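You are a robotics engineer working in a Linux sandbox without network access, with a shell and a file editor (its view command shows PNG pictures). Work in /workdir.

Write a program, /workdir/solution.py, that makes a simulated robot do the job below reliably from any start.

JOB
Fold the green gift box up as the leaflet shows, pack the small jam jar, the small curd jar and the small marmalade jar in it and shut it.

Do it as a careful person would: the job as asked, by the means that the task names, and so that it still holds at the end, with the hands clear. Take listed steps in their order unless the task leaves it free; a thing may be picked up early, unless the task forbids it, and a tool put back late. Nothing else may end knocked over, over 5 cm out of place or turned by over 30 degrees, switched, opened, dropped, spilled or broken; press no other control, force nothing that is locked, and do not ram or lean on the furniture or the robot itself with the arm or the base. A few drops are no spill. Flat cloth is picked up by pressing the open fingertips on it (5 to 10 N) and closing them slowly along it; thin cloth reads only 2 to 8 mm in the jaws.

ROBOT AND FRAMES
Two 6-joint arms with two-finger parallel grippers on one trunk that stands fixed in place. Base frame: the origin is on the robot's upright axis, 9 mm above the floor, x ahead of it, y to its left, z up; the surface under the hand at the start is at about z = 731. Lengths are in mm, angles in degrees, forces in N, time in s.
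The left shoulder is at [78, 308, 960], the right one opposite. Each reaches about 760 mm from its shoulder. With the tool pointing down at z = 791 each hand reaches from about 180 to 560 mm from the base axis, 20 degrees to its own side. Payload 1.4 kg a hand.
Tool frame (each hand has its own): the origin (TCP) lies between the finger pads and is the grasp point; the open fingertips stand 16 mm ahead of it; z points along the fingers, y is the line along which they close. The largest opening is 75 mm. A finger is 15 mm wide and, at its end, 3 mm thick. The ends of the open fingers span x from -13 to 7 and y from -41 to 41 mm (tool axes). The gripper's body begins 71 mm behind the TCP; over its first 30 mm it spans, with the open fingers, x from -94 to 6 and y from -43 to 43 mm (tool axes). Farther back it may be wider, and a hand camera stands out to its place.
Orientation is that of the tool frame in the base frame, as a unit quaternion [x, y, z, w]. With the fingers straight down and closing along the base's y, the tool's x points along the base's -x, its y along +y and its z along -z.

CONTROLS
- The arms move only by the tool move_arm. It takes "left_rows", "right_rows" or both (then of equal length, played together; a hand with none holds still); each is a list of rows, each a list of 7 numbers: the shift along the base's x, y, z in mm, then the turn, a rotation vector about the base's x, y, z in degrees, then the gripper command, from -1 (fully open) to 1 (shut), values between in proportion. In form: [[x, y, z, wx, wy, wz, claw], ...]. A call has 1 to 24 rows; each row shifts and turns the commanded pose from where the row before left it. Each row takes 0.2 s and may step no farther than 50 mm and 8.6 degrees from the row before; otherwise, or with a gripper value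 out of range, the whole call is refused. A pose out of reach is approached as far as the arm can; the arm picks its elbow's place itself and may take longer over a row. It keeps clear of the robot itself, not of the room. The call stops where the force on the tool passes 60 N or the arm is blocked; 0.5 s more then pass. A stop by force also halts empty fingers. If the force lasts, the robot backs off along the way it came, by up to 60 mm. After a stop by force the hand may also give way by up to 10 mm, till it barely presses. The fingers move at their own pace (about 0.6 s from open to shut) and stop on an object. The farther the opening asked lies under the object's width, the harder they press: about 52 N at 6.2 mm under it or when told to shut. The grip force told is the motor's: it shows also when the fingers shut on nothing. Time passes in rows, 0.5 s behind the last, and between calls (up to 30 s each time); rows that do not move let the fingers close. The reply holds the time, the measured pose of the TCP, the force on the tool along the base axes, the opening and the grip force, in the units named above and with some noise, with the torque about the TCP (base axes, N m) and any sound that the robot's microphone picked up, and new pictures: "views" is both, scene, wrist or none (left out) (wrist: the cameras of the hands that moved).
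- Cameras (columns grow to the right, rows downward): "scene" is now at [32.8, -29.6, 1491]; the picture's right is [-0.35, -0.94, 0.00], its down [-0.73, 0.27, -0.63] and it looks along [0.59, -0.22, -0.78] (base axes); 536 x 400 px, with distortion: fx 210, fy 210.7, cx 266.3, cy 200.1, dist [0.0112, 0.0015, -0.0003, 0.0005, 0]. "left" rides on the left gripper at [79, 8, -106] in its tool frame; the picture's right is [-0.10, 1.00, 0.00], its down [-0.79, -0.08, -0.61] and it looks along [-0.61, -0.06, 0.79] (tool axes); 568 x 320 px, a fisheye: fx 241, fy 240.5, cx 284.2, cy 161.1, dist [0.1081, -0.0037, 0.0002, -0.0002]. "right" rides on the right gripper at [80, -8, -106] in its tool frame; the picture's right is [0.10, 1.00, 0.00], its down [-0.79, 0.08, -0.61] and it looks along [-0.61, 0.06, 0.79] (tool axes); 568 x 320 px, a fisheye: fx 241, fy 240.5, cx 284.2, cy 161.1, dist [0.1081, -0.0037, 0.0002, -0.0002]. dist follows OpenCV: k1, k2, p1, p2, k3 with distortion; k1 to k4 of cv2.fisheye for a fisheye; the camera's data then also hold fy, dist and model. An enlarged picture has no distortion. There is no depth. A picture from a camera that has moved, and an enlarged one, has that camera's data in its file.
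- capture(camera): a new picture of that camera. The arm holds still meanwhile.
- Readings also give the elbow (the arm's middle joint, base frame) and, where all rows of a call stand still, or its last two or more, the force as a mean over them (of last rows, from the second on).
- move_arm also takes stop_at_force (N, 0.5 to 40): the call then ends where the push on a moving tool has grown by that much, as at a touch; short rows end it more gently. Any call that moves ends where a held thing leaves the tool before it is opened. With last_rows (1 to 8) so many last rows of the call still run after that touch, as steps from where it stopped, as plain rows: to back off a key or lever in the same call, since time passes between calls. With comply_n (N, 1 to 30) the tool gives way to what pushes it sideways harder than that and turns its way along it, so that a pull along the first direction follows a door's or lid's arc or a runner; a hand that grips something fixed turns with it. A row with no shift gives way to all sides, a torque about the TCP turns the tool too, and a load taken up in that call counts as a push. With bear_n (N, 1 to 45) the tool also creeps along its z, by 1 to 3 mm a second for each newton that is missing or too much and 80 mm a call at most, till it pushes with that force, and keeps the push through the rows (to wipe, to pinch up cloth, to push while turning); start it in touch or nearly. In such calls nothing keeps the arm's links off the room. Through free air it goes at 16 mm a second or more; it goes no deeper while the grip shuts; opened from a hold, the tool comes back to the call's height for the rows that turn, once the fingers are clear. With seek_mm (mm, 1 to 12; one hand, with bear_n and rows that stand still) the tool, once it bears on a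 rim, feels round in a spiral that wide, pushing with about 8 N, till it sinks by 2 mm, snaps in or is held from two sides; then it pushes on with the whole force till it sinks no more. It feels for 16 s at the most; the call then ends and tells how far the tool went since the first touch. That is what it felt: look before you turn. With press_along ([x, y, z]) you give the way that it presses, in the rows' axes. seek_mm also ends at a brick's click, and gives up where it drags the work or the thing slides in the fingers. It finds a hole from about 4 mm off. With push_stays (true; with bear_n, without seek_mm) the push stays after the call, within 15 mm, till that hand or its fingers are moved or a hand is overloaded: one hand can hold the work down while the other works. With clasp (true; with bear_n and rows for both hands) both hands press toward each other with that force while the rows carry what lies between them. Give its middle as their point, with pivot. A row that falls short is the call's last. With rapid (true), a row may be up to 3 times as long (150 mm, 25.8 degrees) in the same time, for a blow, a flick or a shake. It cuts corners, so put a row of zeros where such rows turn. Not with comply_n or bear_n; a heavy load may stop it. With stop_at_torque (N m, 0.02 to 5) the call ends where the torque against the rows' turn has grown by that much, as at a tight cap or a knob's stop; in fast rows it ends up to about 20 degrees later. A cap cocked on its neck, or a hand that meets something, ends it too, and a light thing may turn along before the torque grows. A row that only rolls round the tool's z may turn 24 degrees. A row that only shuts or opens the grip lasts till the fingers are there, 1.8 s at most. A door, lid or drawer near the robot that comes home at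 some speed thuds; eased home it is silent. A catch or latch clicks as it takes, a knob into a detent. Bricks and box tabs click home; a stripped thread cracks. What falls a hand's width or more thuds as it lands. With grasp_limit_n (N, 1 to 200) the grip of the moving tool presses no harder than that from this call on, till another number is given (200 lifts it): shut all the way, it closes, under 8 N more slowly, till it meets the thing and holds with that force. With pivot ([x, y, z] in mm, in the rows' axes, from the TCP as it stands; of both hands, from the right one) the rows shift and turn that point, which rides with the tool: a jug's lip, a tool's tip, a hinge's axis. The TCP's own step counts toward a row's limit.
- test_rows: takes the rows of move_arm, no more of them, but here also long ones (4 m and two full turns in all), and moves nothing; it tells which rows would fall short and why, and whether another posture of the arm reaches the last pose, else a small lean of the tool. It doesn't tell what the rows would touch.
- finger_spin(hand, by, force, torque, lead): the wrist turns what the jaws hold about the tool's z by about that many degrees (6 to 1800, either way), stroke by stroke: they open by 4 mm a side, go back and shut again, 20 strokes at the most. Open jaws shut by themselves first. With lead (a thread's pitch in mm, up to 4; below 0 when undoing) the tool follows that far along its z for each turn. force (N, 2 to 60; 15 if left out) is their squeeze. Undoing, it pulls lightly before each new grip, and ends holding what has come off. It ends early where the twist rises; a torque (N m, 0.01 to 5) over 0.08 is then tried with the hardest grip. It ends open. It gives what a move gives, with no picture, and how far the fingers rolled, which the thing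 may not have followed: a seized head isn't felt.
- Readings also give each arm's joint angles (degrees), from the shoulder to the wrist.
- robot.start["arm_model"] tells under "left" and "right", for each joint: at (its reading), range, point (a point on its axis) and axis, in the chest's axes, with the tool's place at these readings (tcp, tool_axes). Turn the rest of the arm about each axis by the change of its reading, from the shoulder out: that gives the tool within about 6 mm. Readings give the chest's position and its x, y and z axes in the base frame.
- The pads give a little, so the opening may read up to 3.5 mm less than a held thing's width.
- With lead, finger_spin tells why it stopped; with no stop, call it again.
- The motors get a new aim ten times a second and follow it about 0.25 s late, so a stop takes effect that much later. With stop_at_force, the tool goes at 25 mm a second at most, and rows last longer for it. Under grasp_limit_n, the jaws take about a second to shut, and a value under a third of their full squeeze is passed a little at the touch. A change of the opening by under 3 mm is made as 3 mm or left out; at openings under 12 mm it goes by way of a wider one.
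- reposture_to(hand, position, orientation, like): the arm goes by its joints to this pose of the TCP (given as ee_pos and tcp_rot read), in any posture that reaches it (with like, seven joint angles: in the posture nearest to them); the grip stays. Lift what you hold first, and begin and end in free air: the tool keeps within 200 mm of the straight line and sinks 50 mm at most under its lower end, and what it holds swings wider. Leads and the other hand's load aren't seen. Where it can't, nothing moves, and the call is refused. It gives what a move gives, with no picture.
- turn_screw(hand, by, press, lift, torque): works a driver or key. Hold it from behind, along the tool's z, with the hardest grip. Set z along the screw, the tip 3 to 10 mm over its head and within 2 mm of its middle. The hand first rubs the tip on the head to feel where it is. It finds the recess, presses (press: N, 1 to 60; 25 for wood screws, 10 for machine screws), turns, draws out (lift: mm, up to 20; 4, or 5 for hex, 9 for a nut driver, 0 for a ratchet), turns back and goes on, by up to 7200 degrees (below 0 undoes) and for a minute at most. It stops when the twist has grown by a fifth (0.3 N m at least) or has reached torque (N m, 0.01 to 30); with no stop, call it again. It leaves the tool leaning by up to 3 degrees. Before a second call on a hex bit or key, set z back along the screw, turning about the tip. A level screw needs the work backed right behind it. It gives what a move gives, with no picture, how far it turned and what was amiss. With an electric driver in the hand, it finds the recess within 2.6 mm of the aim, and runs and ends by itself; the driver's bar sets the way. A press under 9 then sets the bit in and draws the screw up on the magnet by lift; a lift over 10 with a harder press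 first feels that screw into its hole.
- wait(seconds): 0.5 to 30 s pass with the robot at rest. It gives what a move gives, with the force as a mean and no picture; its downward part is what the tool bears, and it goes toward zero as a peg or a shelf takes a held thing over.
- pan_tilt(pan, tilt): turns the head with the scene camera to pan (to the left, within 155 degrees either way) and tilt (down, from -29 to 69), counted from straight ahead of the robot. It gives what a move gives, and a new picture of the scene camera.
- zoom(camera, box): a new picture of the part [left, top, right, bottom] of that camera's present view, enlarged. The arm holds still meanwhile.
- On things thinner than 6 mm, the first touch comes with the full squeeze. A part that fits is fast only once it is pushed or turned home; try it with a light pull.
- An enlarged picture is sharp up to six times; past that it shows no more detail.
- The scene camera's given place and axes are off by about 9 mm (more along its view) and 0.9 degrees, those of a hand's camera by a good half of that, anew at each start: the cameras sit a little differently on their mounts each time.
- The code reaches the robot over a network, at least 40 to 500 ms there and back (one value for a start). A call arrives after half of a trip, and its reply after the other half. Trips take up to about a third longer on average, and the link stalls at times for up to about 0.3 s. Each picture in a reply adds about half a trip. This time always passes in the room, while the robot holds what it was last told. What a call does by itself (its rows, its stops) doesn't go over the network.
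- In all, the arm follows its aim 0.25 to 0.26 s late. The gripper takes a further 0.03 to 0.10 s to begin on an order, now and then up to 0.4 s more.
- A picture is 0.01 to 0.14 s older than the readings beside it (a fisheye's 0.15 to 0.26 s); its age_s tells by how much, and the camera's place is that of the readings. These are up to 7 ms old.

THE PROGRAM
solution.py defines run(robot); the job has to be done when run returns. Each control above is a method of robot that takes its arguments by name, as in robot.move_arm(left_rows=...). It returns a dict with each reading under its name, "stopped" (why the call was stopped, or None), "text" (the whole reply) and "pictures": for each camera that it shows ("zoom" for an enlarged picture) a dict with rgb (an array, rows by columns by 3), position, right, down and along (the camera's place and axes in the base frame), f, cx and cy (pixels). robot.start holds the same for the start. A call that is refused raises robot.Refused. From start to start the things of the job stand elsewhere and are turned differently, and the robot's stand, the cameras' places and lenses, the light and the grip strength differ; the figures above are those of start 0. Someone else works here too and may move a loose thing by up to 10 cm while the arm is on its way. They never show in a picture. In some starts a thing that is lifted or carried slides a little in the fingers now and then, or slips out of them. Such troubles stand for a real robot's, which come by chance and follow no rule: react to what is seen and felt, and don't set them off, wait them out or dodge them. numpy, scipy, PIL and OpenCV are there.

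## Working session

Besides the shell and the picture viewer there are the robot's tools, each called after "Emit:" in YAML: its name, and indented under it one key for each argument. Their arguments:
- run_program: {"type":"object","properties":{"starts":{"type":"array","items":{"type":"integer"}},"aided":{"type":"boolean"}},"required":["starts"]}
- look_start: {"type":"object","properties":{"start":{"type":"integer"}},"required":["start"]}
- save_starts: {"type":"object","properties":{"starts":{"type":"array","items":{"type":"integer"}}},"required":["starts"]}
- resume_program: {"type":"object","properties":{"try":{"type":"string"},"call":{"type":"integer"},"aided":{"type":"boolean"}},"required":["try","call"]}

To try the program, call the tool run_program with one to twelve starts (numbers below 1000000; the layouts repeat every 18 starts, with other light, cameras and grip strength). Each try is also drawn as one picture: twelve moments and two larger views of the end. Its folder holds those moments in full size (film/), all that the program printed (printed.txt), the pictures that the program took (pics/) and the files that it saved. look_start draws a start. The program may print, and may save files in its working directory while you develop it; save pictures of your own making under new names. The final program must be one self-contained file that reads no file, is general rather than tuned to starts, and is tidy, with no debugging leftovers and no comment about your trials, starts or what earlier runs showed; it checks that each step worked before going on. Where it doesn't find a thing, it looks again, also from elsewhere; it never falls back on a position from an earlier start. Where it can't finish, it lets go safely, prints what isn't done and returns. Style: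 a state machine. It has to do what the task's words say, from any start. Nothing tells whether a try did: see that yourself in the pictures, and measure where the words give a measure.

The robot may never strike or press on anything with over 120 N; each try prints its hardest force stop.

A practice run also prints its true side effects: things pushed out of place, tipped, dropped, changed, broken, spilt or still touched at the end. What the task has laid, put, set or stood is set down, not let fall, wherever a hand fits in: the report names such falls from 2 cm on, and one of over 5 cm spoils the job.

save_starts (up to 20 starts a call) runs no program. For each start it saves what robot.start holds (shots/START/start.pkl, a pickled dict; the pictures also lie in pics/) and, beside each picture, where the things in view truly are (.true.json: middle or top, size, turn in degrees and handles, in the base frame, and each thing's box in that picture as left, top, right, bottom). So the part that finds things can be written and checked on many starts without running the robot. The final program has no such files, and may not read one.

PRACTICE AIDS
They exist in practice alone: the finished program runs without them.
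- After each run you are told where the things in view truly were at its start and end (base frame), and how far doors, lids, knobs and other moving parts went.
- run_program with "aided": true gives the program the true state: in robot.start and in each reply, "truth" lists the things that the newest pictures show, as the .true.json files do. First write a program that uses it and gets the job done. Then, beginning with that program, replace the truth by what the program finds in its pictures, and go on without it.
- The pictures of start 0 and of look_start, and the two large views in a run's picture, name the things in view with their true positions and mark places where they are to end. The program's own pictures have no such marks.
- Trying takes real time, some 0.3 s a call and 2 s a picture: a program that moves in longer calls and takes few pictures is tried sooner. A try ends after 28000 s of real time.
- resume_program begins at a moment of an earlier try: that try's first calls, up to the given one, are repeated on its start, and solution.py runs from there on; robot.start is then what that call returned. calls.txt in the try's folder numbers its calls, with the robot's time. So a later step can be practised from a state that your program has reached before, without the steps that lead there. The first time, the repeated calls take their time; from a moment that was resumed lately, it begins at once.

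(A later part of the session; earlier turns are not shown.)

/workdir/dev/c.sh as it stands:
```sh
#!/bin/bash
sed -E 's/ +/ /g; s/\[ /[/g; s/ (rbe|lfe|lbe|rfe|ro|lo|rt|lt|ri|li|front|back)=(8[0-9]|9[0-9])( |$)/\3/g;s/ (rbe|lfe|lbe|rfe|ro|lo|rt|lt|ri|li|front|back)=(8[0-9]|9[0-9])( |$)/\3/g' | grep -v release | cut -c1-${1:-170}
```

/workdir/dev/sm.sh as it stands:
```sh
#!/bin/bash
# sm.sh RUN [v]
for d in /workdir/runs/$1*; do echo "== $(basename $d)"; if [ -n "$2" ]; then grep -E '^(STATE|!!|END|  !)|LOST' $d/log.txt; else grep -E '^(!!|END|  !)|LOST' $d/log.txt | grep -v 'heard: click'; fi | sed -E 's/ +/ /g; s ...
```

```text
truly, at the start (base frame, mm): green gift box middle [408.0, 139.0, 745.0], turned -102.0 degrees; small jam jar middle [386.0, 398.0, 763.0], turned 126.0 degrees; green gift box inside top [412.0, 138.0, 746.0], turned -102.0 degrees; small curd jar middle [572.0, 314.0, 763.0], turned 104.0 degrees; small marmalade jar middle [629.0, -123.0, 763.0], turned 110.0 degrees; green gift box right front ear middle [304.0, 46.0, 745.0], turned to -0.0 degrees (shut 90.0, open 0.0); green gift box right wall top middle [374.0, -18.0, 745.0], turned to -0.0 degrees (shut 90.0, open 0.0); green gift box right outer wall middle [381.0, 16.0, 745.0], turned to -0.0 degrees (shut 90.0, open 0.0); green gift box right inner wall middle [367.0, -51.0, 745.0], turned to -0.0 degrees (shut 90.0, open 0.0); green gift box front wall middle [327.0, 156.0, 745.0], turned to 0.0 degrees (shut 90.0, open 0.0); green gift box right back ear middle [464.0, 11.0, 745.0], turned to 0.0 degrees (shut 90.0, open 0.0); green gift box left front ear middle [352.0, 266.0, 745.0], turned to -0.0 degrees (shut 90.0, open 0.0); green gift box left wall top middle [441.0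, 295.0, 745.0], turned to -0.0 degrees (shut 90.0, open 0.0); green gift box left inner wall middle [448.0, 328.0, 745.0], turned to -0.0 degrees (shut 90.0, open 0.0); green gift box left outer wall middle [434.0, 261.0, 745.0], turned to -0.0 degrees (shut 90.0, open 0.0); green gift box back wall middle [489.0, 121.0, 745.0], turned to -0.0 degrees (shut 90.0, open 0.0)
truly, at the end (base frame, mm): green gift box middle [397.0, 17.0, 745.0], turned -90.0 degrees; small jam jar middle [392.0, 66.0, 766.0], turned 19.0 degrees; green gift box inside top [401.0, 17.0, 746.0], turned -90.0 degrees; small curd jar middle [403.0, 17.0, 766.0], turned 12.0 degrees; small marmalade jar middle [390.0, -34.0, 766.0], turned -178.0 degrees; green gift box left wall top middle [396.0, 107.0, 807.0], turned to 93.7 degrees (shut 90.0, open 0.0); green gift box left front ear middle [367.0, 107.0, 775.0], turned to 89.4 degrees (shut 90.0, open 0.0); green gift box left outer wall middle [396.0, 111.0, 776.0], turned to 89.6 degrees (shut 90.0, open 0.0); green gift box left inner wall middle [396.0, 103.0, 777.0], turned to 85.6 degrees (shut 90.0, open 0.0); green gift box left lid wing middle [398.0, 99.0, 782.0], turned to 90.3 degrees (shut 90.0, open 0.0); green gift box right wall top middle [398.0, -73.0, 807.0], turned to 93.9 degrees (shut 90.0, open 0.0); green gift box right front ear middle [368.0, -73.0, 775.0], turned to 89.4 degrees (shut 90.0, open 0.0)
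truly, parts that move: green gift box right front ear turns from 90 (shut) to 0 (open) degrees: -0 at the start, -77.9 to 172 on the way, 89.4 at the end; green gift box right wall top turns from 90 (shut) to 0 (open) degrees: -0 at the start, -0 to 93.9 on the way, 93.9 at the end; green gift box right outer wall turns from 90 (shut) to 0 (open) degrees: -0 at the start, -0 to 90.4 on the way, 89.6 at the end; green gift box right inner wall turns from 90 (shut) to 0 (open) degrees: -0 at the start, -0 to 107.3 on the way, 85.5 at the end; green gift box front wall turns from 90 (shut) to 0 (open) degrees: 0 at the start, 0 to 161.3 on the way, 89.2 at the end; green gift box right back ear turns from 90 (shut) to 0 (open) degrees: 0 at the start, -75.6 to 169.9 on the way, 89.5 at the end; green gift box left front ear turns from 90 (shut) to 0 (open) degrees: -0 at the start, -77.9 to 171.9 on the way, 89.4 at the end; green gift box left wall top turns from 90 (shut) to 0 (open) degrees: -0 at the start, -0 to 96.6 on the way, 93.7 at the end

start 49: the program ran to its end; ended at 998 s after 507 calls; force stops 0; side effects: none; picture: runs/122_start49/film.png
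truly, at the start (base frame, mm): green gift box middle [363.0, 27.0, 743.0], turned -177.0 degrees; small jam jar middle [570.0, 295.0, 762.0], turned 24.0 degrees; green gift box inside top [363.0, 23.0, 745.0], turned -177.0 degrees; small curd jar middle [475.0, 206.0, 762.0], turned -15.0 degrees; small marmalade jar middle [351.0, -322.0, 762.0], turned -1.0 degrees; green gift box right back ear middle [254.0, -60.0, 743.0], turned to 0.0 degrees (shut 90.0, open 0.0); green gift box right lid wing middle [266.0, -142.0, 743.0], turned to 0.0 degrees (shut 90.0, open 0.0); green gift box back wall middle [367.0, -56.0, 743.0], turned to -0.0 degrees (shut 90.0, open 0.0); green gift box lid middle [371.0, -137.0, 743.0], turned to -0.0 degrees (shut 90.0, open 0.0); green gift box right outer wall middle [238.0, 21.0, 743.0], turned to -0.0 degrees (shut 90.0, open 0.0); green gift box right wall top middle [203.0, 20.0, 743.0], turned to -0.0 degrees (shut 90.0, open 0.0); green gift box right inner wall middle [169.0, 18.0, 743.0], turned to -0.0 degrees (shut 90.0, open 0.0); green gift box tuck flap middle [374.0, -215.0, 743.0], turned to -0.0 degrees (shut 90.0, open 0.0); green gift box right front ear middle [247.0, 103.0, 743.0], turned to -0.0 degrees (shut 90.0, open 0.0); green gift box left lid wing middle [476.0, -132.0, 743.0], turned to 0.0 degrees (shut 90.0, open 0.0); green gift box left back ear middle [479.0, -49.0, 743.0], turned to 0.0 degrees (shut 90.0, open 0.0)
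truly, at the end (base frame, mm): green gift box middle [503.0, 322.0, 743.0], turned -103.0 degrees; small jam jar middle [504.0, 298.0, 765.0], turned -74.0 degrees; green gift box inside top [506.0, 321.0, 745.0], turned -103.0 degrees; small curd jar middle [503.0, 367.0, 765.0], turned -112.0 degrees; small marmalade jar middle [475.0, 265.0, 765.0], turned 74.0 degrees; green gift box right lid wing middle [493.0, 239.0, 841.0], turned to 85.9 degrees (shut 90.0, open 0.0); green gift box tuck flap middle [483.0, 327.0, 895.0], turned to 65.7 degrees (shut 90.0, open 0.0); green gift box right wall top middle [483.0, 234.0, 806.0], turned to 94.7 degrees (shut 90.0, open 0.0); green gift box right front ear middle [454.0, 241.0, 774.0], turned to 89.4 degrees (shut 90.0, open 0.0); green gift box right outer wall middle [482.0, 231.0, 775.0], turned to 89.6 degrees (shut 90.0, open 0.0); green gift box right inner wall middle [484.0, 238.0, 775.0], turned to 84.6 degrees (shut 90.0, open 0.0); green gift box lid middle [531.0, 316.0, 851.0], turned to 25.4 degrees (shut 90.0, open 0.0); green gift box left lid wing middle [529.0, 402.0, 841.0], turned to 86.9 degrees (shut 90.0, open 0.0); green gift box front wall middle [452.0, 334.0, 774.0], turned to 89.3 degrees (shut 90.0, open 0.0); green gift box left wall top middle [522.0, 410.0, 806.0], turned to 94.2 degrees (shut 90.0, open 0.0); green gift box back wall middle [553.0, 311.0, 775.0], turned to 90.4 degrees (shut 90.0, open 0.0)
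truly, parts that move: green gift box right back ear turns from 90 (shut) to 0 (open) degrees: 0 at the start, -55.8 to 168.8 on the way, 89.4 at the end; green gift box right lid wing turns from 90 (shut) to 0 (open) degrees: 0 at the start, 0 to 144.8 on the way, 85.9 at the end; green gift box back wall turns from 90 (shut) to 0 (open) degrees: -0 at the start, -0 to 155.1 on the way, 90.4 at the end; green gift box lid turns from 90 (shut) to 0 (open) degrees: -0 at the start, -65.1 to 56.5 on the way, 25.4 at the end; green gift box right outer wall turns from 90 (shut) to 0 (open) degrees: -0 at the start, -0 to 90.4 on the way, 89.6 at the end; green gift box right wall top turns from 90 (shut) to 0 (open) degrees: -0 at the start, -0 to 97 on the way, 94.7 at the end; green gift box right inner wall turns from 90 (shut) to 0 (open) degrees: -0 at the start, -0 to 111.4 on the way, 84.6 at the end; green gift box tuck flap turns from 90 (shut) to 0 (open) degrees: -0 at the start, -0 to 130.2 on the way, 65.7 at the end
Trying to pack the jars: the left hand holds no jar.
Trying to lower the lid with its wings inside: the lid doesn't stay down with its wings inside.
Trying to lower the lid with its wings inside: the right hand has missed the card.
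Trying to lower the lid with its wings inside: the right hand has missed the card.
Trying to lower the lid with its wings inside: the left hand can't reach its place.

start 51: the program ran to its end; ended at 1236 s after 535 calls; force stops 0; side effects: none; picture: runs/122_start51/film.png
truly, at the start (base frame, mm): green gift box middle [447.0, 20.0, 744.0], turned -137.0 degrees; small jam jar middle [277.0, 358.0, 763.0], turned 53.0 degrees; green gift box inside top [450.0, 17.0, 746.0], turned -137.0 degrees; small curd jar middle [466.0, 349.0, 763.0], turned 54.0 degrees; small marmalade jar middle [543.0, -266.0, 763.0], turned -79.0 degrees; green gift box right inner wall middle [305.0, -112.0, 744.0], turned to -0.0 degrees (shut 90.0, open 0.0); green gift box right wall top middle [330.0, -88.0, 744.0], turned to -0.0 degrees (shut 90.0, open 0.0); green gift box right front ear middle [309.0, 4.0, 744.0], turned to -0.0 degrees (shut 90.0, open 0.0); green gift box right outer wall middle [356.0, -65.0, 744.0], turned to -0.0 degrees (shut 90.0, open 0.0); green gift box right back ear middle [420.0, -116.0, 744.0], turned to 0.0 degrees (shut 90.0, open 0.0); green gift box front wall middle [391.0, 81.0, 744.0], turned to 0.0 degrees (shut 90.0, open 0.0); green gift box left front ear middle [474.0, 156.0, 744.0], turned to -0.0 degrees (shut 90.0, open 0.0); green gift box right lid wing middle [482.0, -172.0, 744.0], turned to 0.0 degrees (shut 90.0, open 0.0); green gift box back wall middle [504.0, -41.0, 744.0], turned to -0.0 degrees (shut 90.0, open 0.0); green gift box left outer wall middle [539.0, 105.0, 744.0], turned to -0.0 degrees (shut 90.0, open 0.0); green gift box left wall top middle [565.0, 129.0, 744.0],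 turned to -0.0 degrees (shut 90.0, open 0.0)
truly, at the end (base frame, mm): green gift box middle [394.0, 10.0, 744.0], turned -83.0 degrees; small jam jar middle [406.0, 10.0, 766.0], turned -46.0 degrees; green gift box inside top [398.0, 11.0, 746.0], turned -83.0 degrees; small curd jar middle [384.0, 60.0, 766.0], turned -36.0 degrees; small marmalade jar middle [396.0, -38.0, 766.0], turned 14.0 degrees; green gift box left wall top middle [384.0, 100.0, 807.0], turned to 94.1 degrees (shut 90.0, open 0.0); green gift box left front ear middle [355.0, 97.0, 774.0], turned to 89.4 degrees (shut 90.0, open 0.0); green gift box left outer wall middle [383.0, 103.0, 776.0], turned to 89.6 degrees (shut 90.0, open 0.0); green gift box left inner wall middle [384.0, 96.0, 776.0], turned to 85.2 degrees (shut 90.0, open 0.0); green gift box left lid wing middle [386.0, 92.0, 782.0], turned to 89.0 degrees (shut 90.0, open 0.0); green gift box right wall top middle [405.0, -79.0, 807.0], turned to 94.0 degrees (shut 90.0, open 0.0); green gift box right front ear middle [376.0, -82.0, 774.0], turned to 89.4 degrees (shut 90.0, open 0.0)
truly, parts that move: green gift box right inner wall turns from 90 (shut) to 0 (open) degrees: -0 at the start, -0 to 110.7 on the way, 85.4 at the end; green gift box right wall top turns from 90 (shut) to 0 (open) degrees: -0 at the start, -0 to 99.1 on the way, 94 at the end; green gift box right front ear turns from 90 (shut) to 0 (open) degrees: -0 at the start, -77.5 to 172 on the way, 89.4 at the end; green gift box right outer wall turns from 90 (shut) to 0 (open) degrees: -0 at the start, -0 to 90.4 on the way, 89.6 at the end; green gift box right back ear turns from 90 (shut) to 0 (open) degrees: 0 at the start, -75.1 to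 172 on the way, 89.5 at the end; green gift box front wall turns from 90 (shut) to 0 (open) degrees: 0 at the start, 0 to 161.2 on the way, 89.2 at the end; green gift box left front ear turns from 90 (shut) to 0 (open) degrees: -0 at the start, -77.5 to 172 on the way, 89.4 at the end; green gift box right lid wing turns from 90 (shut) to 0 (open) degrees: 0 at the start, 0 to 143.7 on the way, 89 at the end
Trying to lift the blank's edges off the table: the flap panel stands at 11 degrees.

start 52: the program ran to its end; ended at 980 s after 504 calls; force stops 0; side effects: none; picture: runs/122_start52/film.png
truly, at the start (base frame, mm): green gift box middle [303.0, -53.0, 736.0], turned -105.0 degrees; small jam jar middle [340.0, 307.0, 754.0], turned -43.0 degrees; green gift box inside top [306.0, -54.0, 737.0], turned -105.0 degrees; small curd jar middle [557.0, 137.0, 754.0], turned -152.0 degrees; small marmalade jar middle [489.0, -309.0, 754.0], turned 141.0 degrees; green gift box left inner wall middle [351.0, 134.0, 736.0], turned to -0.0 degrees (shut 90.0, open 0.0); green gift box left wall top middle [343.0, 102.0, 736.0], turned to -0.0 degrees (shut 90.0, open 0.0); green gift box left outer wall middle [334.0, 68.0, 736.0], turned to -0.0 degrees (shut 90.0, open 0.0); green gift box right outer wall middle [271.0, -174.0, 736.0], turned to -0.0 degrees (shut 90.0, open 0.0); green gift box right back ear middle [353.0, -183.0, 736.0], turned to 0.0 degrees (shut 90.0, open 0.0); green gift box right wall top middle [262.0, -208.0, 736.0], turned to -0.0 degrees (shut 90.0, open 0.0); green gift box left front ear middle [252.0, 76.0, 736.0], turned to -0.0 degrees (shut 90.0, open 0.0); green gift box right inner wall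 middle [254.0, -241.0, 736.0], turned to -0.0 degrees (shut 90.0, open 0.0); green gift box left back ear middle [410.0, 35.0, 736.0], turned to 0.0 degrees (shut 90.0, open 0.0); green gift box right front ear middle [195.0, -142.0, 736.0], turned to -0.0 degrees (shut 90.0, open 0.0); green gift box back wall middle [383.0, -74.0, 736.0], turned to -0.0 degrees (shut 90.0, open 0.0)
truly, at the end (base frame, mm): green gift box middle [405.0, 16.0, 736.0], turned -89.0 degrees; small jam jar middle [398.0, 66.0, 757.0], turned -134.0 degrees; green gift box inside top [409.0, 16.0, 737.0], turned -89.0 degrees; small curd jar middle [410.0, 16.0, 757.0], turned 139.0 degrees; small marmalade jar middle [398.0, -35.0, 757.0], turned -123.0 degrees; green gift box left wall top middle [403.0, 106.0, 799.0], turned to 94.0 degrees (shut 90.0, open 0.0); green gift box left front ear middle [374.0, 105.0, 766.0], turned to 89.4 degrees (shut 90.0, open 0.0); green gift box left outer wall middle [403.0, 109.0, 768.0], turned to 89.6 degrees (shut 90.0, open 0.0); green gift box left inner wall middle [403.0, 102.0, 768.0], turned to 85.4 degrees (shut 90.0, open 0.0); green gift box left lid wing middle [405.0, 98.0, 773.0], turned to 89.0 degrees (shut 90.0, open 0.0); green gift box right wall top middle [407.0, -74.0, 799.0], turned to 93.7 degrees (shut 90.0, open 0.0); green gift box right front ear middle [378.0, -75.0, 766.0], turned to 89.4 degrees (shut 90.0, open 0.0); green gift box right outer wall middle [407.0, -78.0, 768.0], turned to 89.6 degrees (shut 90.0, open 0.0)
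truly, parts that move: green gift box left inner wall turns from 90 (shut) to 0 (open) degrees: -0 at the start, -0 to 111.6 on the way, 85.4 at the end; green gift box left wall top turns from 90 (shut) to 0 (open) degrees: -0 at the start, -0 to 96.3 on the way, 94 at the end; green gift box left outer wall turns from 90 (shut) to 0 (open) degrees: -0 at the start, -0 to 90.4 on the way, 89.6 at the end; green gift box right outer wall turns from 90 (shut) to 0 (open) degrees: -0 at the start, -0 to 90.4 on the way, 89.6 at the end; green gift box right back ear turns from 90 (shut) to 0 (open) degrees: 0 at the start, -48.5 to 171.4 on the way, 89.5 at the end; green gift box right wall top turns from 90 (shut) to 0 (open) degrees: -0 at the start, -0 to 98.7 on the way, 93.7 at the end; green gift box left front ear turns from 90 (shut) to 0 (open) degrees: -0 at the start, -72.1 to 171.9 on the way, 89.4 at the end; green gift box right inner wall turns from 90 (shut) to 0 (open) degrees: -0 at the start, -0 to 111.7 on the way, 85.6 at the end

start 41: the program ran to its end; ended at 1002 s after 550 calls; force stops 0; side effects: none; picture: runs/122_start41/film.png
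truly, at the start (base frame, mm): green gift box middle [425.0, 128.0, 737.0], turned 39.0 degrees; small jam jar middle [357.0, 434.0, 755.0], turned 6.0 degrees; green gift box inside top [422.0, 131.0, 738.0], turned 39.0 degrees; small curd jar middle [539.0, 411.0, 755.0], turned 66.0 degrees; small marmalade jar middle [448.0, -106.0, 755.0], turned -112.0 degrees; green gift box left inner wall middle [274.0, 7.0, 737.0], turned to -0.0 degrees (shut 90.0, open 0.0); green gift box left wall top middle [300.0, 28.0, 737.0], turned to -0.0 degrees (shut 90.0, open 0.0); green gift box left outer wall middle [327.0, 50.0, 737.0], turned to -0.0 degrees (shut 90.0, open 0.0); green gift box left front ear middle [388.0, -6.0, 737.0], turned to -0.0 degrees (shut 90.0, open 0.0); green gift box left back ear middle [286.0, 121.0, 737.0], turned to 0.0 degrees (shut 90.0, open 0.0); green gift box left lid wing middle [240.0, 190.0, 737.0], turned to 0.0 degrees (shut 90.0, open 0.0); green gift box tuck flap middle [273.0, 317.0, 737.0], turned to -0.0 degrees (shut 90.0, open 0.0); green gift box front wall middle [477.0, 64.0, 737.0], turned to 0.0 degrees (shut 90.0, open 0.0); green gift box lid middle [321.0, 256.0, 737.0], turned to -0.0 degrees (shut 90.0, open 0.0); green gift box back wall middle [372.0, 193.0, 737.0], turned to -0.0 degrees (shut 90.0, open 0.0); green gift box right lid wing middle [403.0, 322.0, 737.0], turned to 0.0 degrees (shut 90.0, open 0.0)
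truly, at the end (base frame, mm): green gift box middle [435.0, 4.0, 737.0], turned -89.0 degrees; small jam jar middle [427.0, 51.0, 758.0], turned -107.0 degrees; green gift box inside top [439.0, 4.0, 738.0], turned -89.0 degrees; small curd jar middle [440.0, 3.0, 758.0], turned -36.0 degrees; small marmalade jar middle [423.0, -45.0, 758.0], turned -52.0 degrees; green gift box left wall top middle [433.0, 94.0, 800.0], turned to 93.4 degrees (shut 90.0, open 0.0); green gift box right wall top middle [436.0, -86.0, 800.0], turned to 92.7 degrees (shut 90.0, open 0.0); green gift box left front ear middle [404.0, 94.0, 767.0], turned to 89.4 degrees (shut 90.0, open 0.0); green gift box right front ear middle [407.0, -87.0, 767.0], turned to 89.4 degrees (shut 90.0, open 0.0); green gift box left outer wall middle [433.0, 97.0, 769.0], turned to 89.6 degrees (shut 90.0, open 0.0); green gift box right outer wall middle [436.0, -90.0, 769.0], turned to 89.6 degrees (shut 90.0, open 0.0)
truly, parts that move: green gift box left inner wall turns from 90 (shut) to 0 (open) degrees: -0 at the start, -0 to 110.9 on the way, 86 at the end; green gift box left wall top turns from 90 (shut) to 0 (open) degrees: -0 at the start, -0 to 96.9 on the way, 93.4 at the end; green gift box left outer wall turns from 90 (shut) to 0 (open) degrees: -0 at the start, -0 to 90.4 on the way, 89.6 at the end; green gift box left front ear turns from 90 (shut) to 0 (open) degrees: -0 at the start, -74.1 to 171.9 on the way, 89.4 at the end; green gift box left back ear turns from 90 (shut) to 0 (open) degrees: 0 at the start, -40.7 to 154.8 on the way, 89.5 at the end; green gift box left lid wing turns from 90 (shut) to 0 (open) degrees: 0 at the start, 0 to 158 on the way, 89 at the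 end; green gift box tuck flap turns from 90 (shut) to 0 (open) degrees: -0 at the start, -0 to 122 on the way, 88.1 at the end; green gift box front wall turns from 90 (shut) to 0 (open) degrees: 0 at the start, -0.1 to 160.6 on the way, 89.2 at the end
Trying to raise the back wall: a move was stopped: stopped in row 13 (left hand): the arm was blocked (forearm on something outside); the commanded pose is now the measured one.

start 44: the program ran to its end; ended at 1131 s after 513 calls; force stops 0; side effects: none; picture: runs/122_start44/film.png
truly, at the start (base frame, mm): green gift box middle [406.0, -49.0, 736.0], turned -120.0 degrees; small jam jar middle [627.0, 232.0, 754.0], turned -98.0 degrees; green gift box inside top [409.0, -51.0, 737.0], turned -120.0 degrees; small curd jar middle [550.0, 155.0, 754.0], turned 148.0 degrees; small marmalade jar middle [455.0, -306.0, 754.0], turned -94.0 degrees; green gift box right outer wall middle [344.0, -157.0, 736.0], turned to -0.0 degrees (shut 90.0, open 0.0); green gift box right wall top middle [327.0, -187.0, 736.0], turned to -0.0 degrees (shut 90.0, open 0.0); green gift box right inner wall middle [310.0, -217.0, 736.0], turned to -0.0 degrees (shut 90.0, open 0.0); green gift box right back ear middle [421.0, -187.0, 736.0], turned to 0.0 degrees (shut 90.0, open 0.0); green gift box right front ear middle [279.0, -106.0, 736.0], turned to -0.0 degrees (shut 90.0, open 0.0); green gift box right lid wing middle [497.0, -221.0, 736.0], turned to 0.0 degrees (shut 90.0, open 0.0); green gift box back wall middle [478.0, -90.0, 736.0], turned to -0.0 degrees (shut 90.0, open 0.0); green gift box front wall middle [334.0, -8.0, 736.0], turned to 0.0 degrees (shut 90.0, open 0.0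); green gift box lid middle [549.0, -130.0, 736.0], turned to -0.0 degrees (shut 90.0, open 0.0); green gift box left back ear middle [533.0, 9.0, 736.0], turned to 0.0 degrees (shut 90.0, open 0.0); green gift box tuck flap middle [616.0, -169.0, 736.0], turned to -0.0 degrees (shut 90.0, open 0.0)
truly, at the end (base frame, mm): green gift box middle [430.0, 7.0, 736.0], turned -90.0 degrees; small jam jar middle [433.0, 8.0, 757.0], turned -168.0 degrees; green gift box inside top [434.0, 7.0, 737.0], turned -90.0 degrees; small curd jar middle [418.0, 57.0, 757.0], turned 77.0 degrees; small marmalade jar middle [418.0, -41.0, 757.0], turned -5.0 degrees; green gift box left wall top middle [430.0, 98.0, 799.0], turned to 93.0 degrees (shut 90.0, open 0.0); green gift box left front ear middle [401.0, 98.0, 766.0], turned to 89.4 degrees (shut 90.0, open 0.0); green gift box left outer wall middle [430.0, 101.0, 767.0], turned to 89.6 degrees (shut 90.0, open 0.0); green gift box right wall top middle [430.0, -83.0, 799.0], turned to 93.5 degrees (shut 90.0, open 0.0); green gift box right front ear middle [401.0, -83.0, 766.0], turned to 89.4 degrees (shut 90.0, open 0.0); green gift box left inner wall middle [430.0, 94.0, 768.0], turned to 86.3 degrees (shut 90.0, open 0.0); green gift box left lid wing middle [432.0, 90.0, 773.0], turned to 89.0 degrees (shut 90.0, open 0.0)
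truly, parts that move: green gift box right outer wall turns from 90 (shut) to 0 (open) degrees: -0 at the start, -0 to 90.4 on the way, 89.6 at the end; green gift box right wall top turns from 90 (shut) to 0 (open) degrees: -0 at the start, -0 to 99 on the way, 93.5 at the end; green gift box right inner wall turns from 90 (shut) to 0 (open) degrees: -0 at the start, -0 to 110.8 on the way, 85.9 at the end; green gift box right back ear turns from 90 (shut) to 0 (open) degrees: 0 at the start, -73.1 to 172 on the way, 89.5 at the end; green gift box right front ear turns from 90 (shut) to 0 (open) degrees: -0 at the start, -52.1 to 172 on the way, 89.4 at the end; green gift box right lid wing turns from 90 (shut) to 0 (open) degrees: 0 at the start, 0 to 147 on the way, 89 at the end; green gift box back wall turns from 90 (shut) to 0 (open) degrees: -0 at the start, -0 to 160.1 on the way, 91.2 at the end; green gift box front wall turns from 90 (shut) to 0 (open) degrees: 0 at the start, 0 to 154.3 on the way, 89.2 at the end
```

```bash
cd /workdir && dev/sm.sh 122 && cat src/g_plan.py
```

```text
== 122_start36
 ! 199 the left forearm leant on something, up to 6 N
 ! 200 the left forearm leant on something, up to 6 N
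 ! 201 the left forearm leant on something, up to 7 N
END 522 None box 412 40 -79 lt=94 lfe=89 lo=90 li=85 lw=89 cpu 162
== 122_start40
 ! 196 the left forearm leant on something, up to 7 N
 ! 197 the left forearm leant on something, up to 8 N
 ! 198 the left forearm leant on something, up to 8 N
END 514 None box 416 9 -89 lt=94 lfe=89 rt=93 lo=90 rfe=89 li=86 lw=89 ro=90 cpu 155
== 122_start41
 ! 239 the left forearm leant on something, up to 9 N | stopped in row 13 (left hand): the arm was blocked (forearm on something outside); the commanded pose is now th
!! raise the back wall: a move was stopped: stopped in row 13 (left hand): the arm was blocked (forearm on something outside); the commanded pose is now the measured one.
 ! 240 the left forearm leant on something, up to 5 N
 ! 241 the left forearm leant on something, up to 4 N
END 550 None box 435 4 -89 lt=93 rt=93 lfe=89 rfe=89 lo=90 ro=90 cpu 155
== 122_start42
 ! 196 the left forearm leant on something, up to 7 N
 ! 197 the left forearm leant on something, up to 7 N
 ! 198 the left forearm leant on something, up to 7 N
END 501 None box 419 19 -87 lt=93 lfe=89 lo=90 li=86 lw=89 rt=94 rfe=89 cpu 153
== 122_start43
!! slide the blank within reach: the blank doesn't slide to its place.
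!! slide the blank within reach: the blank doesn't slide to its place.
!! slide the blank within reach: the blank doesn't slide to its place.
!! slide the blank within reach: the blank doesn't slide to its place.
END 99 None box 405 8 167 cpu 10
== 122_start44
 ! 194 the left forearm leant on something, up to 7 N
 ! 195 the left forearm leant on something, up to 7 N
 ! 196 the left forearm leant on something, up to 7 N
END 513 None box 430 7 -90 lt=93 lfe=89 lo=90 rt=94 rfe=89 li=86 lw=89 cpu 122
== 122_start47
 ! 197 the left forearm leant on something, up to 6 N
 ! 198 the left forearm leant on something, up to 6 N
 ! 199 the left forearm leant on something, up to 6 N
END 493 None box 423 0 -89 rt=94 rfe=89 lt=94 lfe=89 ro=90 ri=86 lo=90 rw=89 cpu 170
== 122_start48
 ! 194 the left forearm leant on something, up to 5 N
 ! 195 the left forearm leant on something, up to 5 N
 ! 196 the left forearm leant on something, up to 5 N
END 505 None box 397 17 -90 lt=94 lfe=89 lo=90 li=86 lw=90 rt=94 rfe=89 cpu 119
== 122_start49
 ! 175 the left forearm leant on something, up to 7 N
 ! 176 the left forearm leant on something, up to 7 N
 ! 177 the left forearm leant on something, up to 7 N
 ! 333 stopped in row 6 (left hand): the held thing left the tool; the commanded pose is now the measured one
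!! pack the jars: the left hand holds no jar.
!! lower the lid with its wings inside: the lid doesn't stay down with its wings inside.
!! lower the lid with its wings inside: the right hand has missed the card.
!! lower the lid with its wings inside: the right hand has missed the card.
!! lower the lid with its wings inside: the left hand can't reach its place.
END 507 None box 503 322 -103 rw=86 flap=66 rt=95 rfe=89 ro=90 ri=85 lid=25 lw=87 front=89 lt=94 back=90 cpu 166
== 122_start50
 ! 204 the left forearm leant on something, up to 6 N
 ! 205 the left forearm leant on something, up to 6 N
 ! 206 the left forearm leant on something, up to 6 N
END 510 None box 423 25 -90 lt=94 lfe=89 lo=90 li=85 lw=89 rt=94 cpu 155
== 122_start51
!! lift the blank's edges off the table: the flap panel stands at 11 degrees.
 ! 232 the left forearm leant on something, up to 5 N
 ! 233 the left forearm leant on something, up to 5 N
 ! 234 the left forearm leant on something, up to 6 N
END 535 None box 394 10 -83 lt=94 lfe=89 lo=90 li=85 lw=89 rt=94 rfe=89 cpu 154
== 122_start52
 ! 192 the left forearm leant on something, up to 7 N
 ! 193 the left forearm leant on something, up to 7 N
 ! 194 the left forearm leant on something, up to 7 N
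END 504 None box 405 16 -89 lt=94 lfe=89 lo=90 li=85 lw=89 rt=94 rfe=89 ro=90 cpu 157


# ---------------------------------------------------------------- where to work

class Plan(NamedTuple):
    """The long walls are raised with the lid toward the right; then the box is turned to face the robot."""
    sideways: np.ndarray
    facing: np.ndarray


FLAT_CORNERS = np.concatenate(box_outlines({}))
# Points of the box frame that need the table under them, and the room that the hands need.
SIDEWAYS_SUPPORT = at_height(both_halves([(60, -150), (75, -50), (75, 50), (50, 300)]), 0)
FACING_SUPPORT = at_height(both_halves([(93, -65), (93, 50)]), 0)
SIDEWAYS_LANE = at_height([(30, -190), (30, 435), (-80, 435), (-110, -190)], 0)
SIDEWAYS_ROOM = at_height(both_halves([(80, -190), (235, -50), (235, 50), (110, 420)]), 0)
FACING_ROOM = at_height(both_halves([(120, -130), (345, -80), (345, 70), (295, 115), (120, 240)]), 0)


def offset(place, other):
    """Distance and turn from one place of the box to another."""
    return np.linalg.norm((other - place)[:2, 3]), abs(wrap(heading(other) - heading(place)))


def blank_path(table, first, last):
    """Places through which the flat blank can slide without touching the leaflet."""
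    distance, angle = offset(first, last)
    path = [first]
    for share in np.linspace(0, 1, math.ceil(max(distance / 25, angle / 6)) + 1)[1:]:
        place = between(first, last, share)
        while table.leaflet_gap(carry(place, FLAT_CORNERS)).min() < 12:
            place = shifted(place, *(-3 * table.frame[:3, 0]))
        path.append(place)
    return path


def make_plan(table, blank):
    def best_place(wish, support, room):
        def place(change):
            return frame((*(wish[:2] + change[:2]), blank[2, 3]), turn((wish[2] + change[2]) * Z))

        def cost(change):
            lacking = (max(0, -table.margin(carry(place(change), support)).min())
                       + max(0, -table.leaflet_gap(carry(place(change), room)).min()))
            return np.sum((change / (30, 25, 4)) ** 2) + 2 * lacking

        changes = itertools.product(range(-40, 91, 10), range(-45, 46, 15), range(-9, 10, 3))
        return place(min(map(np.array, changes), key=cost))

    return Plan(best_place(vec(395, 0, -175), SIDEWAYS_SUPPORT, SIDEWAYS_ROOM),
                best_place(vec(420, 0, -90), FACING_SUPPORT, FACING_ROOM))


def work_area(table, blank, plan):
    """The outline of all that the blank and the hands sweep."""
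    points = [carry(place, FLAT_CORNERS) for place in blank_path(table, blank, plan.sideways)]
    points += [carry(between(plan.sideways, plan.facing, share), FACING_ROOM * (0.75 + 0.25 * share))
               for share in (0, 0.5, 1)] + [carry(plan.sideways, SIDEWAYS_LANE)]
    return list(map(hull, points))


def hull(points):
    return cv2.convexHull(points[:, :2].astype(np.float32))


def gap_to(area, point):
    return -max(cv2.pointPolygonTest(part, (float(point[0]), float(point[1])), True) for part in area)


# ---------------------------------------------------------------- sliding the flat blank
# Two fingertips glide on the table in opposite corners of the blank's outline and take it along.
# A corner is given as the place where a finger lands and the place where it then sits.

FRONT_CORNER, BACK_CORNER = vec((152, -67), (142, -57)), vec((152, 67), (142, 57))
WING_CORNER, FLAP_CORNER = vec((130, 123), (106, 118)), vec((93, 219), (82, 211))
NOTCH = vec((0, -123), (0, -108))
CORNER_PAIRS = [(a * (side, 1), b * (-side, 1)) for side in (1, -1) for pair in (
    (FRONT_CORNER, BACK_CORNER), (FRONT_CORNER, WING_CORNER), (FRONT_CORNER, FLAP_CORNER),
    (WING_CORNER, WING_CORNER), (NOTCH, WING_CORNER), (NOTCH, FLAP_CORNER)) for a, b in (pair, pair[::-1])]


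def gliding(hand, place, spot):
    tip = carry(place, (*spot, 0))
    toe, reach = outward(hand, tip)
    lean = max(0, reach - 465) / 4.3 - np.clip((290 - tip[0]) / 1.7, 0, 40)
    return leaning(hand, tip + 6 * abs(sin(lean)) * Z, lean, -toe)


class Style(NamedTuple):
    """How far gliding fingers may lean, sink and pull out of a corner, and how much that has to gain."""
    lean: float
    wedge: float
    pull: float
    price: float


STYLES = Style(17, 0.42, 0.2, 0), Style(27, 0.5, 0.2, 12), Style(27, 0.5, 1, 30), Style(38, 0.7, 0.2, 35)


def can_glide(table, pair, first, last, style):
    """Whether the fingers get the blank from place to place.

    One that is pushed ahead of its wrist would wedge, and the notch doesn't keep the other one in its corner.
    """
    tips, notched = [], any(spot[0] == 0 for spot, _ in pair)
    for hand, (spot, _) in zip(HANDS, pair):
        pose = gliding(hand, last, spot)
        tips.append(pose[:3, 3])
        if (joint_margin(hand, pose) < 4 or pose[2, 2] > -cos(style.lean) or pose[0, 3] < 245
                or table.margin(tips[-1]) < 20 or table.leaflet_gap(carry(pose, HAND_CORNERS)).min() < 10):
            return False
        levers = tip_levers(hand, joints_for(hand, pose))[0]
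        sinking, step = (levers[:, 2] / STIFFNESS) @ levers, carry(last, (*spot, 0)) - carry(first, (*spot, 0))
        length = np.linalg.norm(step)
        if (sinking @ step > sinking[2] * (style.wedge * length + 1)
                or notched and np.sign(spot[0]) * step @ last[:3, 0] > style.pull * length + 1):
            return False
    return tips[0][1] - tips[1][1] > 215


class Slide(NamedTuple):
    remaining: float
    corners: dict
    path: list


def remoteness(place, target):
    return math.hypot(*vec(*offset(place, target)) * (1, 4))


def possible_slides(table, blank, target, style):
    """For the straight way, and for ways that pass nearer to the robot, the slide that gets farthest."""
    for detour in (0, 25, 60, 120):
        path, slides = blank_path(table, blank, shifted(target, -detour, 0, 0)), []
        for pair in CORNER_PAIRS:
            for count, (first, last) in enumerate(zip([blank] + path, path), 1):
                if table.margin(last[:3, 3]) < 60 or not can_glide(table, pair, first, last, style):
                    break
                slides.append(Slide(remoteness(last, target), dict(zip(HANDS, pair)), path[:count]))
        if slides:
            yield min(slides, key=lambda slide: slide.remaining)


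def best_slide(table, blank, target):
    """The slide that promises most together with the next one; None if none gets nearer."""
    best, least = None, math.inf
    for style in STYLES:
        for slide in possible_slides(table, blank, target, style) if least > style.price else ():
            if slide.remaining < remoteness(blank, target) - 8:
                after = [following.remaining for following in possible_slides(table, slide.path[-1], target, style)]
                prospect = min(after + [slide.remaining]) + 0.2 * slide.remaining + style.price
                if prospect < least:
                    best, least = slide, prospect
    return best


def spanned_by(a, b):
    """The frame on the table midway between two points, with x along them."""
    return frame((*(a + b) / 2, 0), turn(math.degrees(math.atan2(*(b - a)[::-1])) * Z))


def slide_blank(rig, corners, path):
    def pose(hand, place, seated):
        return inverse(rig.box) @ gliding(hand, place, corners[hand][seated])

    rig.travel({hand: Goal(up(pose(hand, rig.box, 0), 70), 0) for hand in HANDS})
    for hand in HANDS:
        rig.look(hand)
    require(offset(rig.box, path[0])[0] < 30, "the blank has moved")
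    path[0] = rig.box
    rig.move({hand: [up(pose(hand, rig.box, 0), 12)] for hand in HANDS})
    rig.settle(*HANDS, tolerance=3)
    rig.move({hand: [Goal(pose(hand, rig.box, 0), push=-3 * Z)] for hand in HANDS}, speed=40)

    floor, drag = {hand: -rig.lag(hand)[2] for hand in HANDS}, dict.fromkeys(HANDS, 2.0)

    def glide(place, ways):
        """Each finger learns from its lag how hard the table drags at it."""
        goals = {}
        for hand, way in ways.items():
            seated = pose(hand, place, 1)
            inward = unit((seated - pose(hand, place, 0))[:3, 3]) + unit((pose(OTHER[hand], place, 1) - seated)[:3, 3])
            down = 2.8 - 0.8 * (rig.box[0, :3] @ way)
            goals[hand] = [Goal(up(seated, floor[hand]), push=drag[hand] * way + 0.75 * inward - down * Z)]
        rig.move(goals, speed=60)
        for hand, way in ways.items():
            drag[hand] = np.clip(drag[hand] + 0.09 * rig.lag(hand) @ way, 0.2, 7)

    places = path[:1] + [between(a, b, share) for a, b in zip(path, path[1:]) for share in (0.5, 1)]
    for place in places:
        steps = {hand: (pose(hand, place, 1) - rig.goal[hand].pose)[:3, 3] * (1, 1, 0) for hand in HANDS}
        ways = {hand: step / max(3, np.linalg.norm(step)) for hand, step in steps.items()}
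        for _ in range(4):
            glide(place, ways)
            if max(rig.lag(hand) @ ways[hand] for hand in HANDS) < (4 if place is places[-1] else 10):
                break
    place = (spanned_by(*(rig.pose(hand)[:2, 3] for hand in HANDS))
             @ inverse(spanned_by(*(corners[hand][1] for hand in HANDS))))
    rig.move({hand: [rig.pose(hand), up(rig.pose(hand), 15), up(rig.pose(hand), 80)] for hand in HANDS})
    rig.expect_box(10, 4, rig.box @ place)
    for hand in HANDS:
        rig.look(hand)


def place_blank(job):
    rig, target = job.rig, job.plan.sideways
    for _ in range(6):
        slide = remoteness(rig.box, target) > 22 and best_slide(job.table, rig.box, target)
        if not slide:
            break
        slide_blank(rig, slide.corners, slide.path)
    require(remoteness(rig.box, target) < 50, "the blank doesn't slide to its place")
```

```bash
cd /workdir && grep -n -E 'STATE|plan' runs/122_start43/log.txt | cut -c1-200; sed -n '/STATE .* PLACE/,$p' runs/122_start43/log.txt | head -60 | dev/c.sh 170
```

```text
1:STATE 0 SURVEY box 508 75 138 
7:STATE 8 CLEAR box 508 75 138  jam[387, 382, 764] cur[610, 375, 764] mar[662, -124, 764]
8:  plan [445.   0.] -172 [450.   0.] -90 table 350 13 [-635.  615.] [ 473. -275.  135.]
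19:STATE 25 PLACE box 507 75 138  jam[387, 382, 764] cur[610, 375, 764] mar[648, -302, 764]
56:STATE 60 RECOVER box 405 8 167 
59:STATE 63 CLEAR box 405 8 167  jam[387, 382, 764] cur[610, 375, 764] mar[648, -302, 764]
60:  plan [445.   0.] -172 [450.   0.] -90 table 350 13 [-635.  615.] [ 473. -275.  135.]
62:STATE 67 PLACE box 405 8 167  jam[387, 382, 764] cur[610, 375, 764] mar[648, -302, 764]
72:STATE 73 RECOVER box 405 8 167 
75:STATE 76 CLEAR box 405 8 167  jam[387, 382, 764] cur[610, 375, 764] mar[648, -302, 764]
76:  plan [445.   0.] -172 [450.   0.] -90 table 350 13 [-635.  615.] [ 473. -275.  135.]
78:STATE 80 PLACE box 405 8 167  jam[387, 382, 764] cur[610, 375, 764] mar[648, -302, 764]
88:STATE 86 RECOVER box 405 8 167 
91:STATE 89 CLEAR box 405 8 167  jam[387, 382, 764] cur[610, 375, 764] mar[648, -302, 764]
92:  plan [445.   0.] -172 [450.   0.] -90 table 350 13 [-635.  615.] [ 473. -275.  135.]
94:STATE 93 PLACE box 405 8 167  jam[387, 382, 764] cur[610, 375, 764] mar[648, -302, 764]
STATE 25 PLACE box 507 75 138 jam[387, 382, 764] cur[610, 375, 764] mar[648, -302, 764]
 26 m slide_blank L[1 -122 72] lag[-1 -1 0] F[0 0 0] w0.0 R[-91 221 69] lag[-2 -2 1] F[0 0 0] w0.0
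 27 look slide_blank l #3 197/197 err[1.2 -2.8] -0.2
 28 look slide_blank r #4 252/263 err[1.3 -2.4] -0.2
 29 m slide_blank L[-1 -122 13] lag[1 -1 1] F[0 0 -1] w0.0 R[-90 222 10] lag[-3 -3 2] F[0 0 -1] w0.0
 30 m slide_blank R[-93 219 11] lag[0 0 1] F[0 0 0] w0.0
 31 m slide_blank L[3 -120 0] lag[-3 -3 2] F[-1 0 -4] w0.0 R[-93 219 -1] lag[0 0 1] F[0 0 -4] w0.0
 32 m glide L[1 -112 0] lag[-1 4 0] F[-1 3 -5] w0.0 R[-84 212 -1] lag[2 -1 0] F[2 -3 -4] w0.0
 33 m glide L[4 -109 0] lag[2 8 0] F[2 4 -4] w0.0 R[-90 214 0] lag[-2 -1 0] F[-1 -1 -3] w0.0
 34 m glide L[9 -99 0] lag[3 4 0] F[2 4 -4] w0.0 R[-96 215 -1] lag[-5 0 0] F[-2 -1 -3] w0.0
 35 m glide L[14 -92 0] lag[3 4 0] F[2 4 -4] w0.0 R[-104 215 0] lag[-5 1 0] F[-2 -1 -3] w0.0
 36 m glide L[17 -85 0] lag[6 4 -1] F[3 4 -4] w0.0 R[-116 216 -1] lag[-2 0 0] F[-2 -1 -3] w0.0
 37 m glide L[27 -74 0] lag[3 0 -1] F[3 5 -4] w0.0 R[-126 216 -1] lag[0 1 0] F[-2 -1 -2] w0.0
 38 m glide L[34 -64 0] lag[1 -1 -1] F[3 4 -4] w0.0 R[-135 216 -1] lag[1 1 0] F[-2 -1 -3] w0.0
 39 m glide L[46 -52 -1] lag[-4 -6 -1] F[2 4 -5] w0.0 R[-144 215 0] lag[2 1 -1] F[-2 -1 -3] w0.0
 40 m glide L[51 -46 -1] lag[-3 -4 0] F[1 4 -4] w0.0 R[-148 214 0] lag[-1 0 0] F[-2 -1 -2] w0.0
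 41 m glide L[61 -35 -1] lag[-7 -6 -1] F[1 4 -5] w0.0 R[-155 212 0] lag[-1 1 -1] F[-2 -1 -3] w0.0
 42 m glide L[62 -32 0] lag[-2 -1 -1] F[0 3 -4] w0.0 R[-161 209 0] lag[-1 2 -1] F[-2 -1 -3] w0.0
 43 m glide L[67 -21 -1] lag[-2 -3 -1] F[0 3 -4] w0.0 R[-170 206 0] lag[2 3 -1] F[-1 -2 -3] w0.0
 44 m glide L[70 -15 -1] lag[1 0 -1] F[0 3 -4] w0.0 R[-173 205 0] lag[0 2 -1] F[-1 -1 -2] w0.0
 45 m glide L[74 -7 0] lag[1 2 -1] F[0 3 -4] w0.0 R[-178 202 0] lag[-1 2 -1] F[-1 -2 -3] w0.0
 46 m glide L[78 6 -1] lag[3 -2 -1] F[0 3 -4] w0.0 R[-182 198 0] lag[-1 3 -1] F[-1 -2 -2] w0.0
 47 m glide L[79 11 0] lag[7 3 -1] F[0 3 -4] w0.0 R[-185 194 0] lag[-3 3 -1] F[-1 -2 -2] w0.0
 48 m glide L[81 23 0] lag[9 1 -1] F[1 3 -3] w0.0 R[-187 190 0] lag[-4 3 -1] F[-2 -3 -3] w0.0
 49 m glide L[82 27 0] lag[8 -3 -1] F[1 3 -3] w0.0 R[-190 188 0] lag[-2 5 -1] F[-2 -2 -3] w0.0
 50 m slide_blank L[83 26 78] lag[0 1 1] F[0 0 2] w0.0 R[-189 190 81] lag[-1 -2 -1] F[0 0 1] w0.0
 51 look slide_blank l #5 220/222 err[-2.2 -6. ] 0.2
 52 look slide_blank r #6 194/206 err[-0.8 -5.7] 0.3
!! Trying to slide the blank within reach: the blank doesn't slide to its place.
STATE 60 RECOVER box 405 8 167 
 61 m search_box L[245 -393 240] lag[1 0 0] F[0 0 0] w14.1 R[52 467 239] lag[2 -2 1] F[0 0 0] w14.1
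 63 look search_box s #7 588/694 err[1.7 -2.4] 0.3
STATE 63 CLEAR box 405 8 167 jam[387, 382, 764] cur[610, 375, 764] mar[648, -302, 764]
 plan [445. 0.] -172 [450. 0.] -90 table 350 13 [-635. 615.] [473. -275. 135.]
 64 m jars_on_table L[247 -389 239] lag[1 0 1] F[0 0 0] w14.1 R[55 471 240] lag[-1 -2 0] F[0 0 0] w14.1
STATE 67 PLACE box 405 8 167 jam[387, 382, 764] cur[610, 375, 764] mar[648, -302, 764]
!! Trying to slide the blank within reach: the blank doesn't slide to its place.
STATE 73 RECOVER box 405 8 167 
 74 m search_box L[247 -390 239] lag[1 0 1] F[0 0 -1] w27.9 R[56 469 239] lag[-1 0 1] F[0 0 -1] w27.9
 76 look search_box s #8 599/694 err[2.3 -2.5] 0.3
STATE 76 CLEAR box 405 8 167 jam[387, 382, 764] cur[610, 375, 764] mar[648, -302, 764]
 plan [445. 0.] -172 [450. 0.] -90 table 350 13 [-635. 615.] [473. -275. 135.]
 77 m jars_on_table L[248 -390 239] lag[1 0 1] F[0 0 -1] w27.9 R[56 469 239] lag[-1 0 1] F[0 0 0] w27.9
STATE 80 PLACE box 405 8 167 jam[387, 382, 764] cur[610, 375, 764] mar[648, -302, 764]
```

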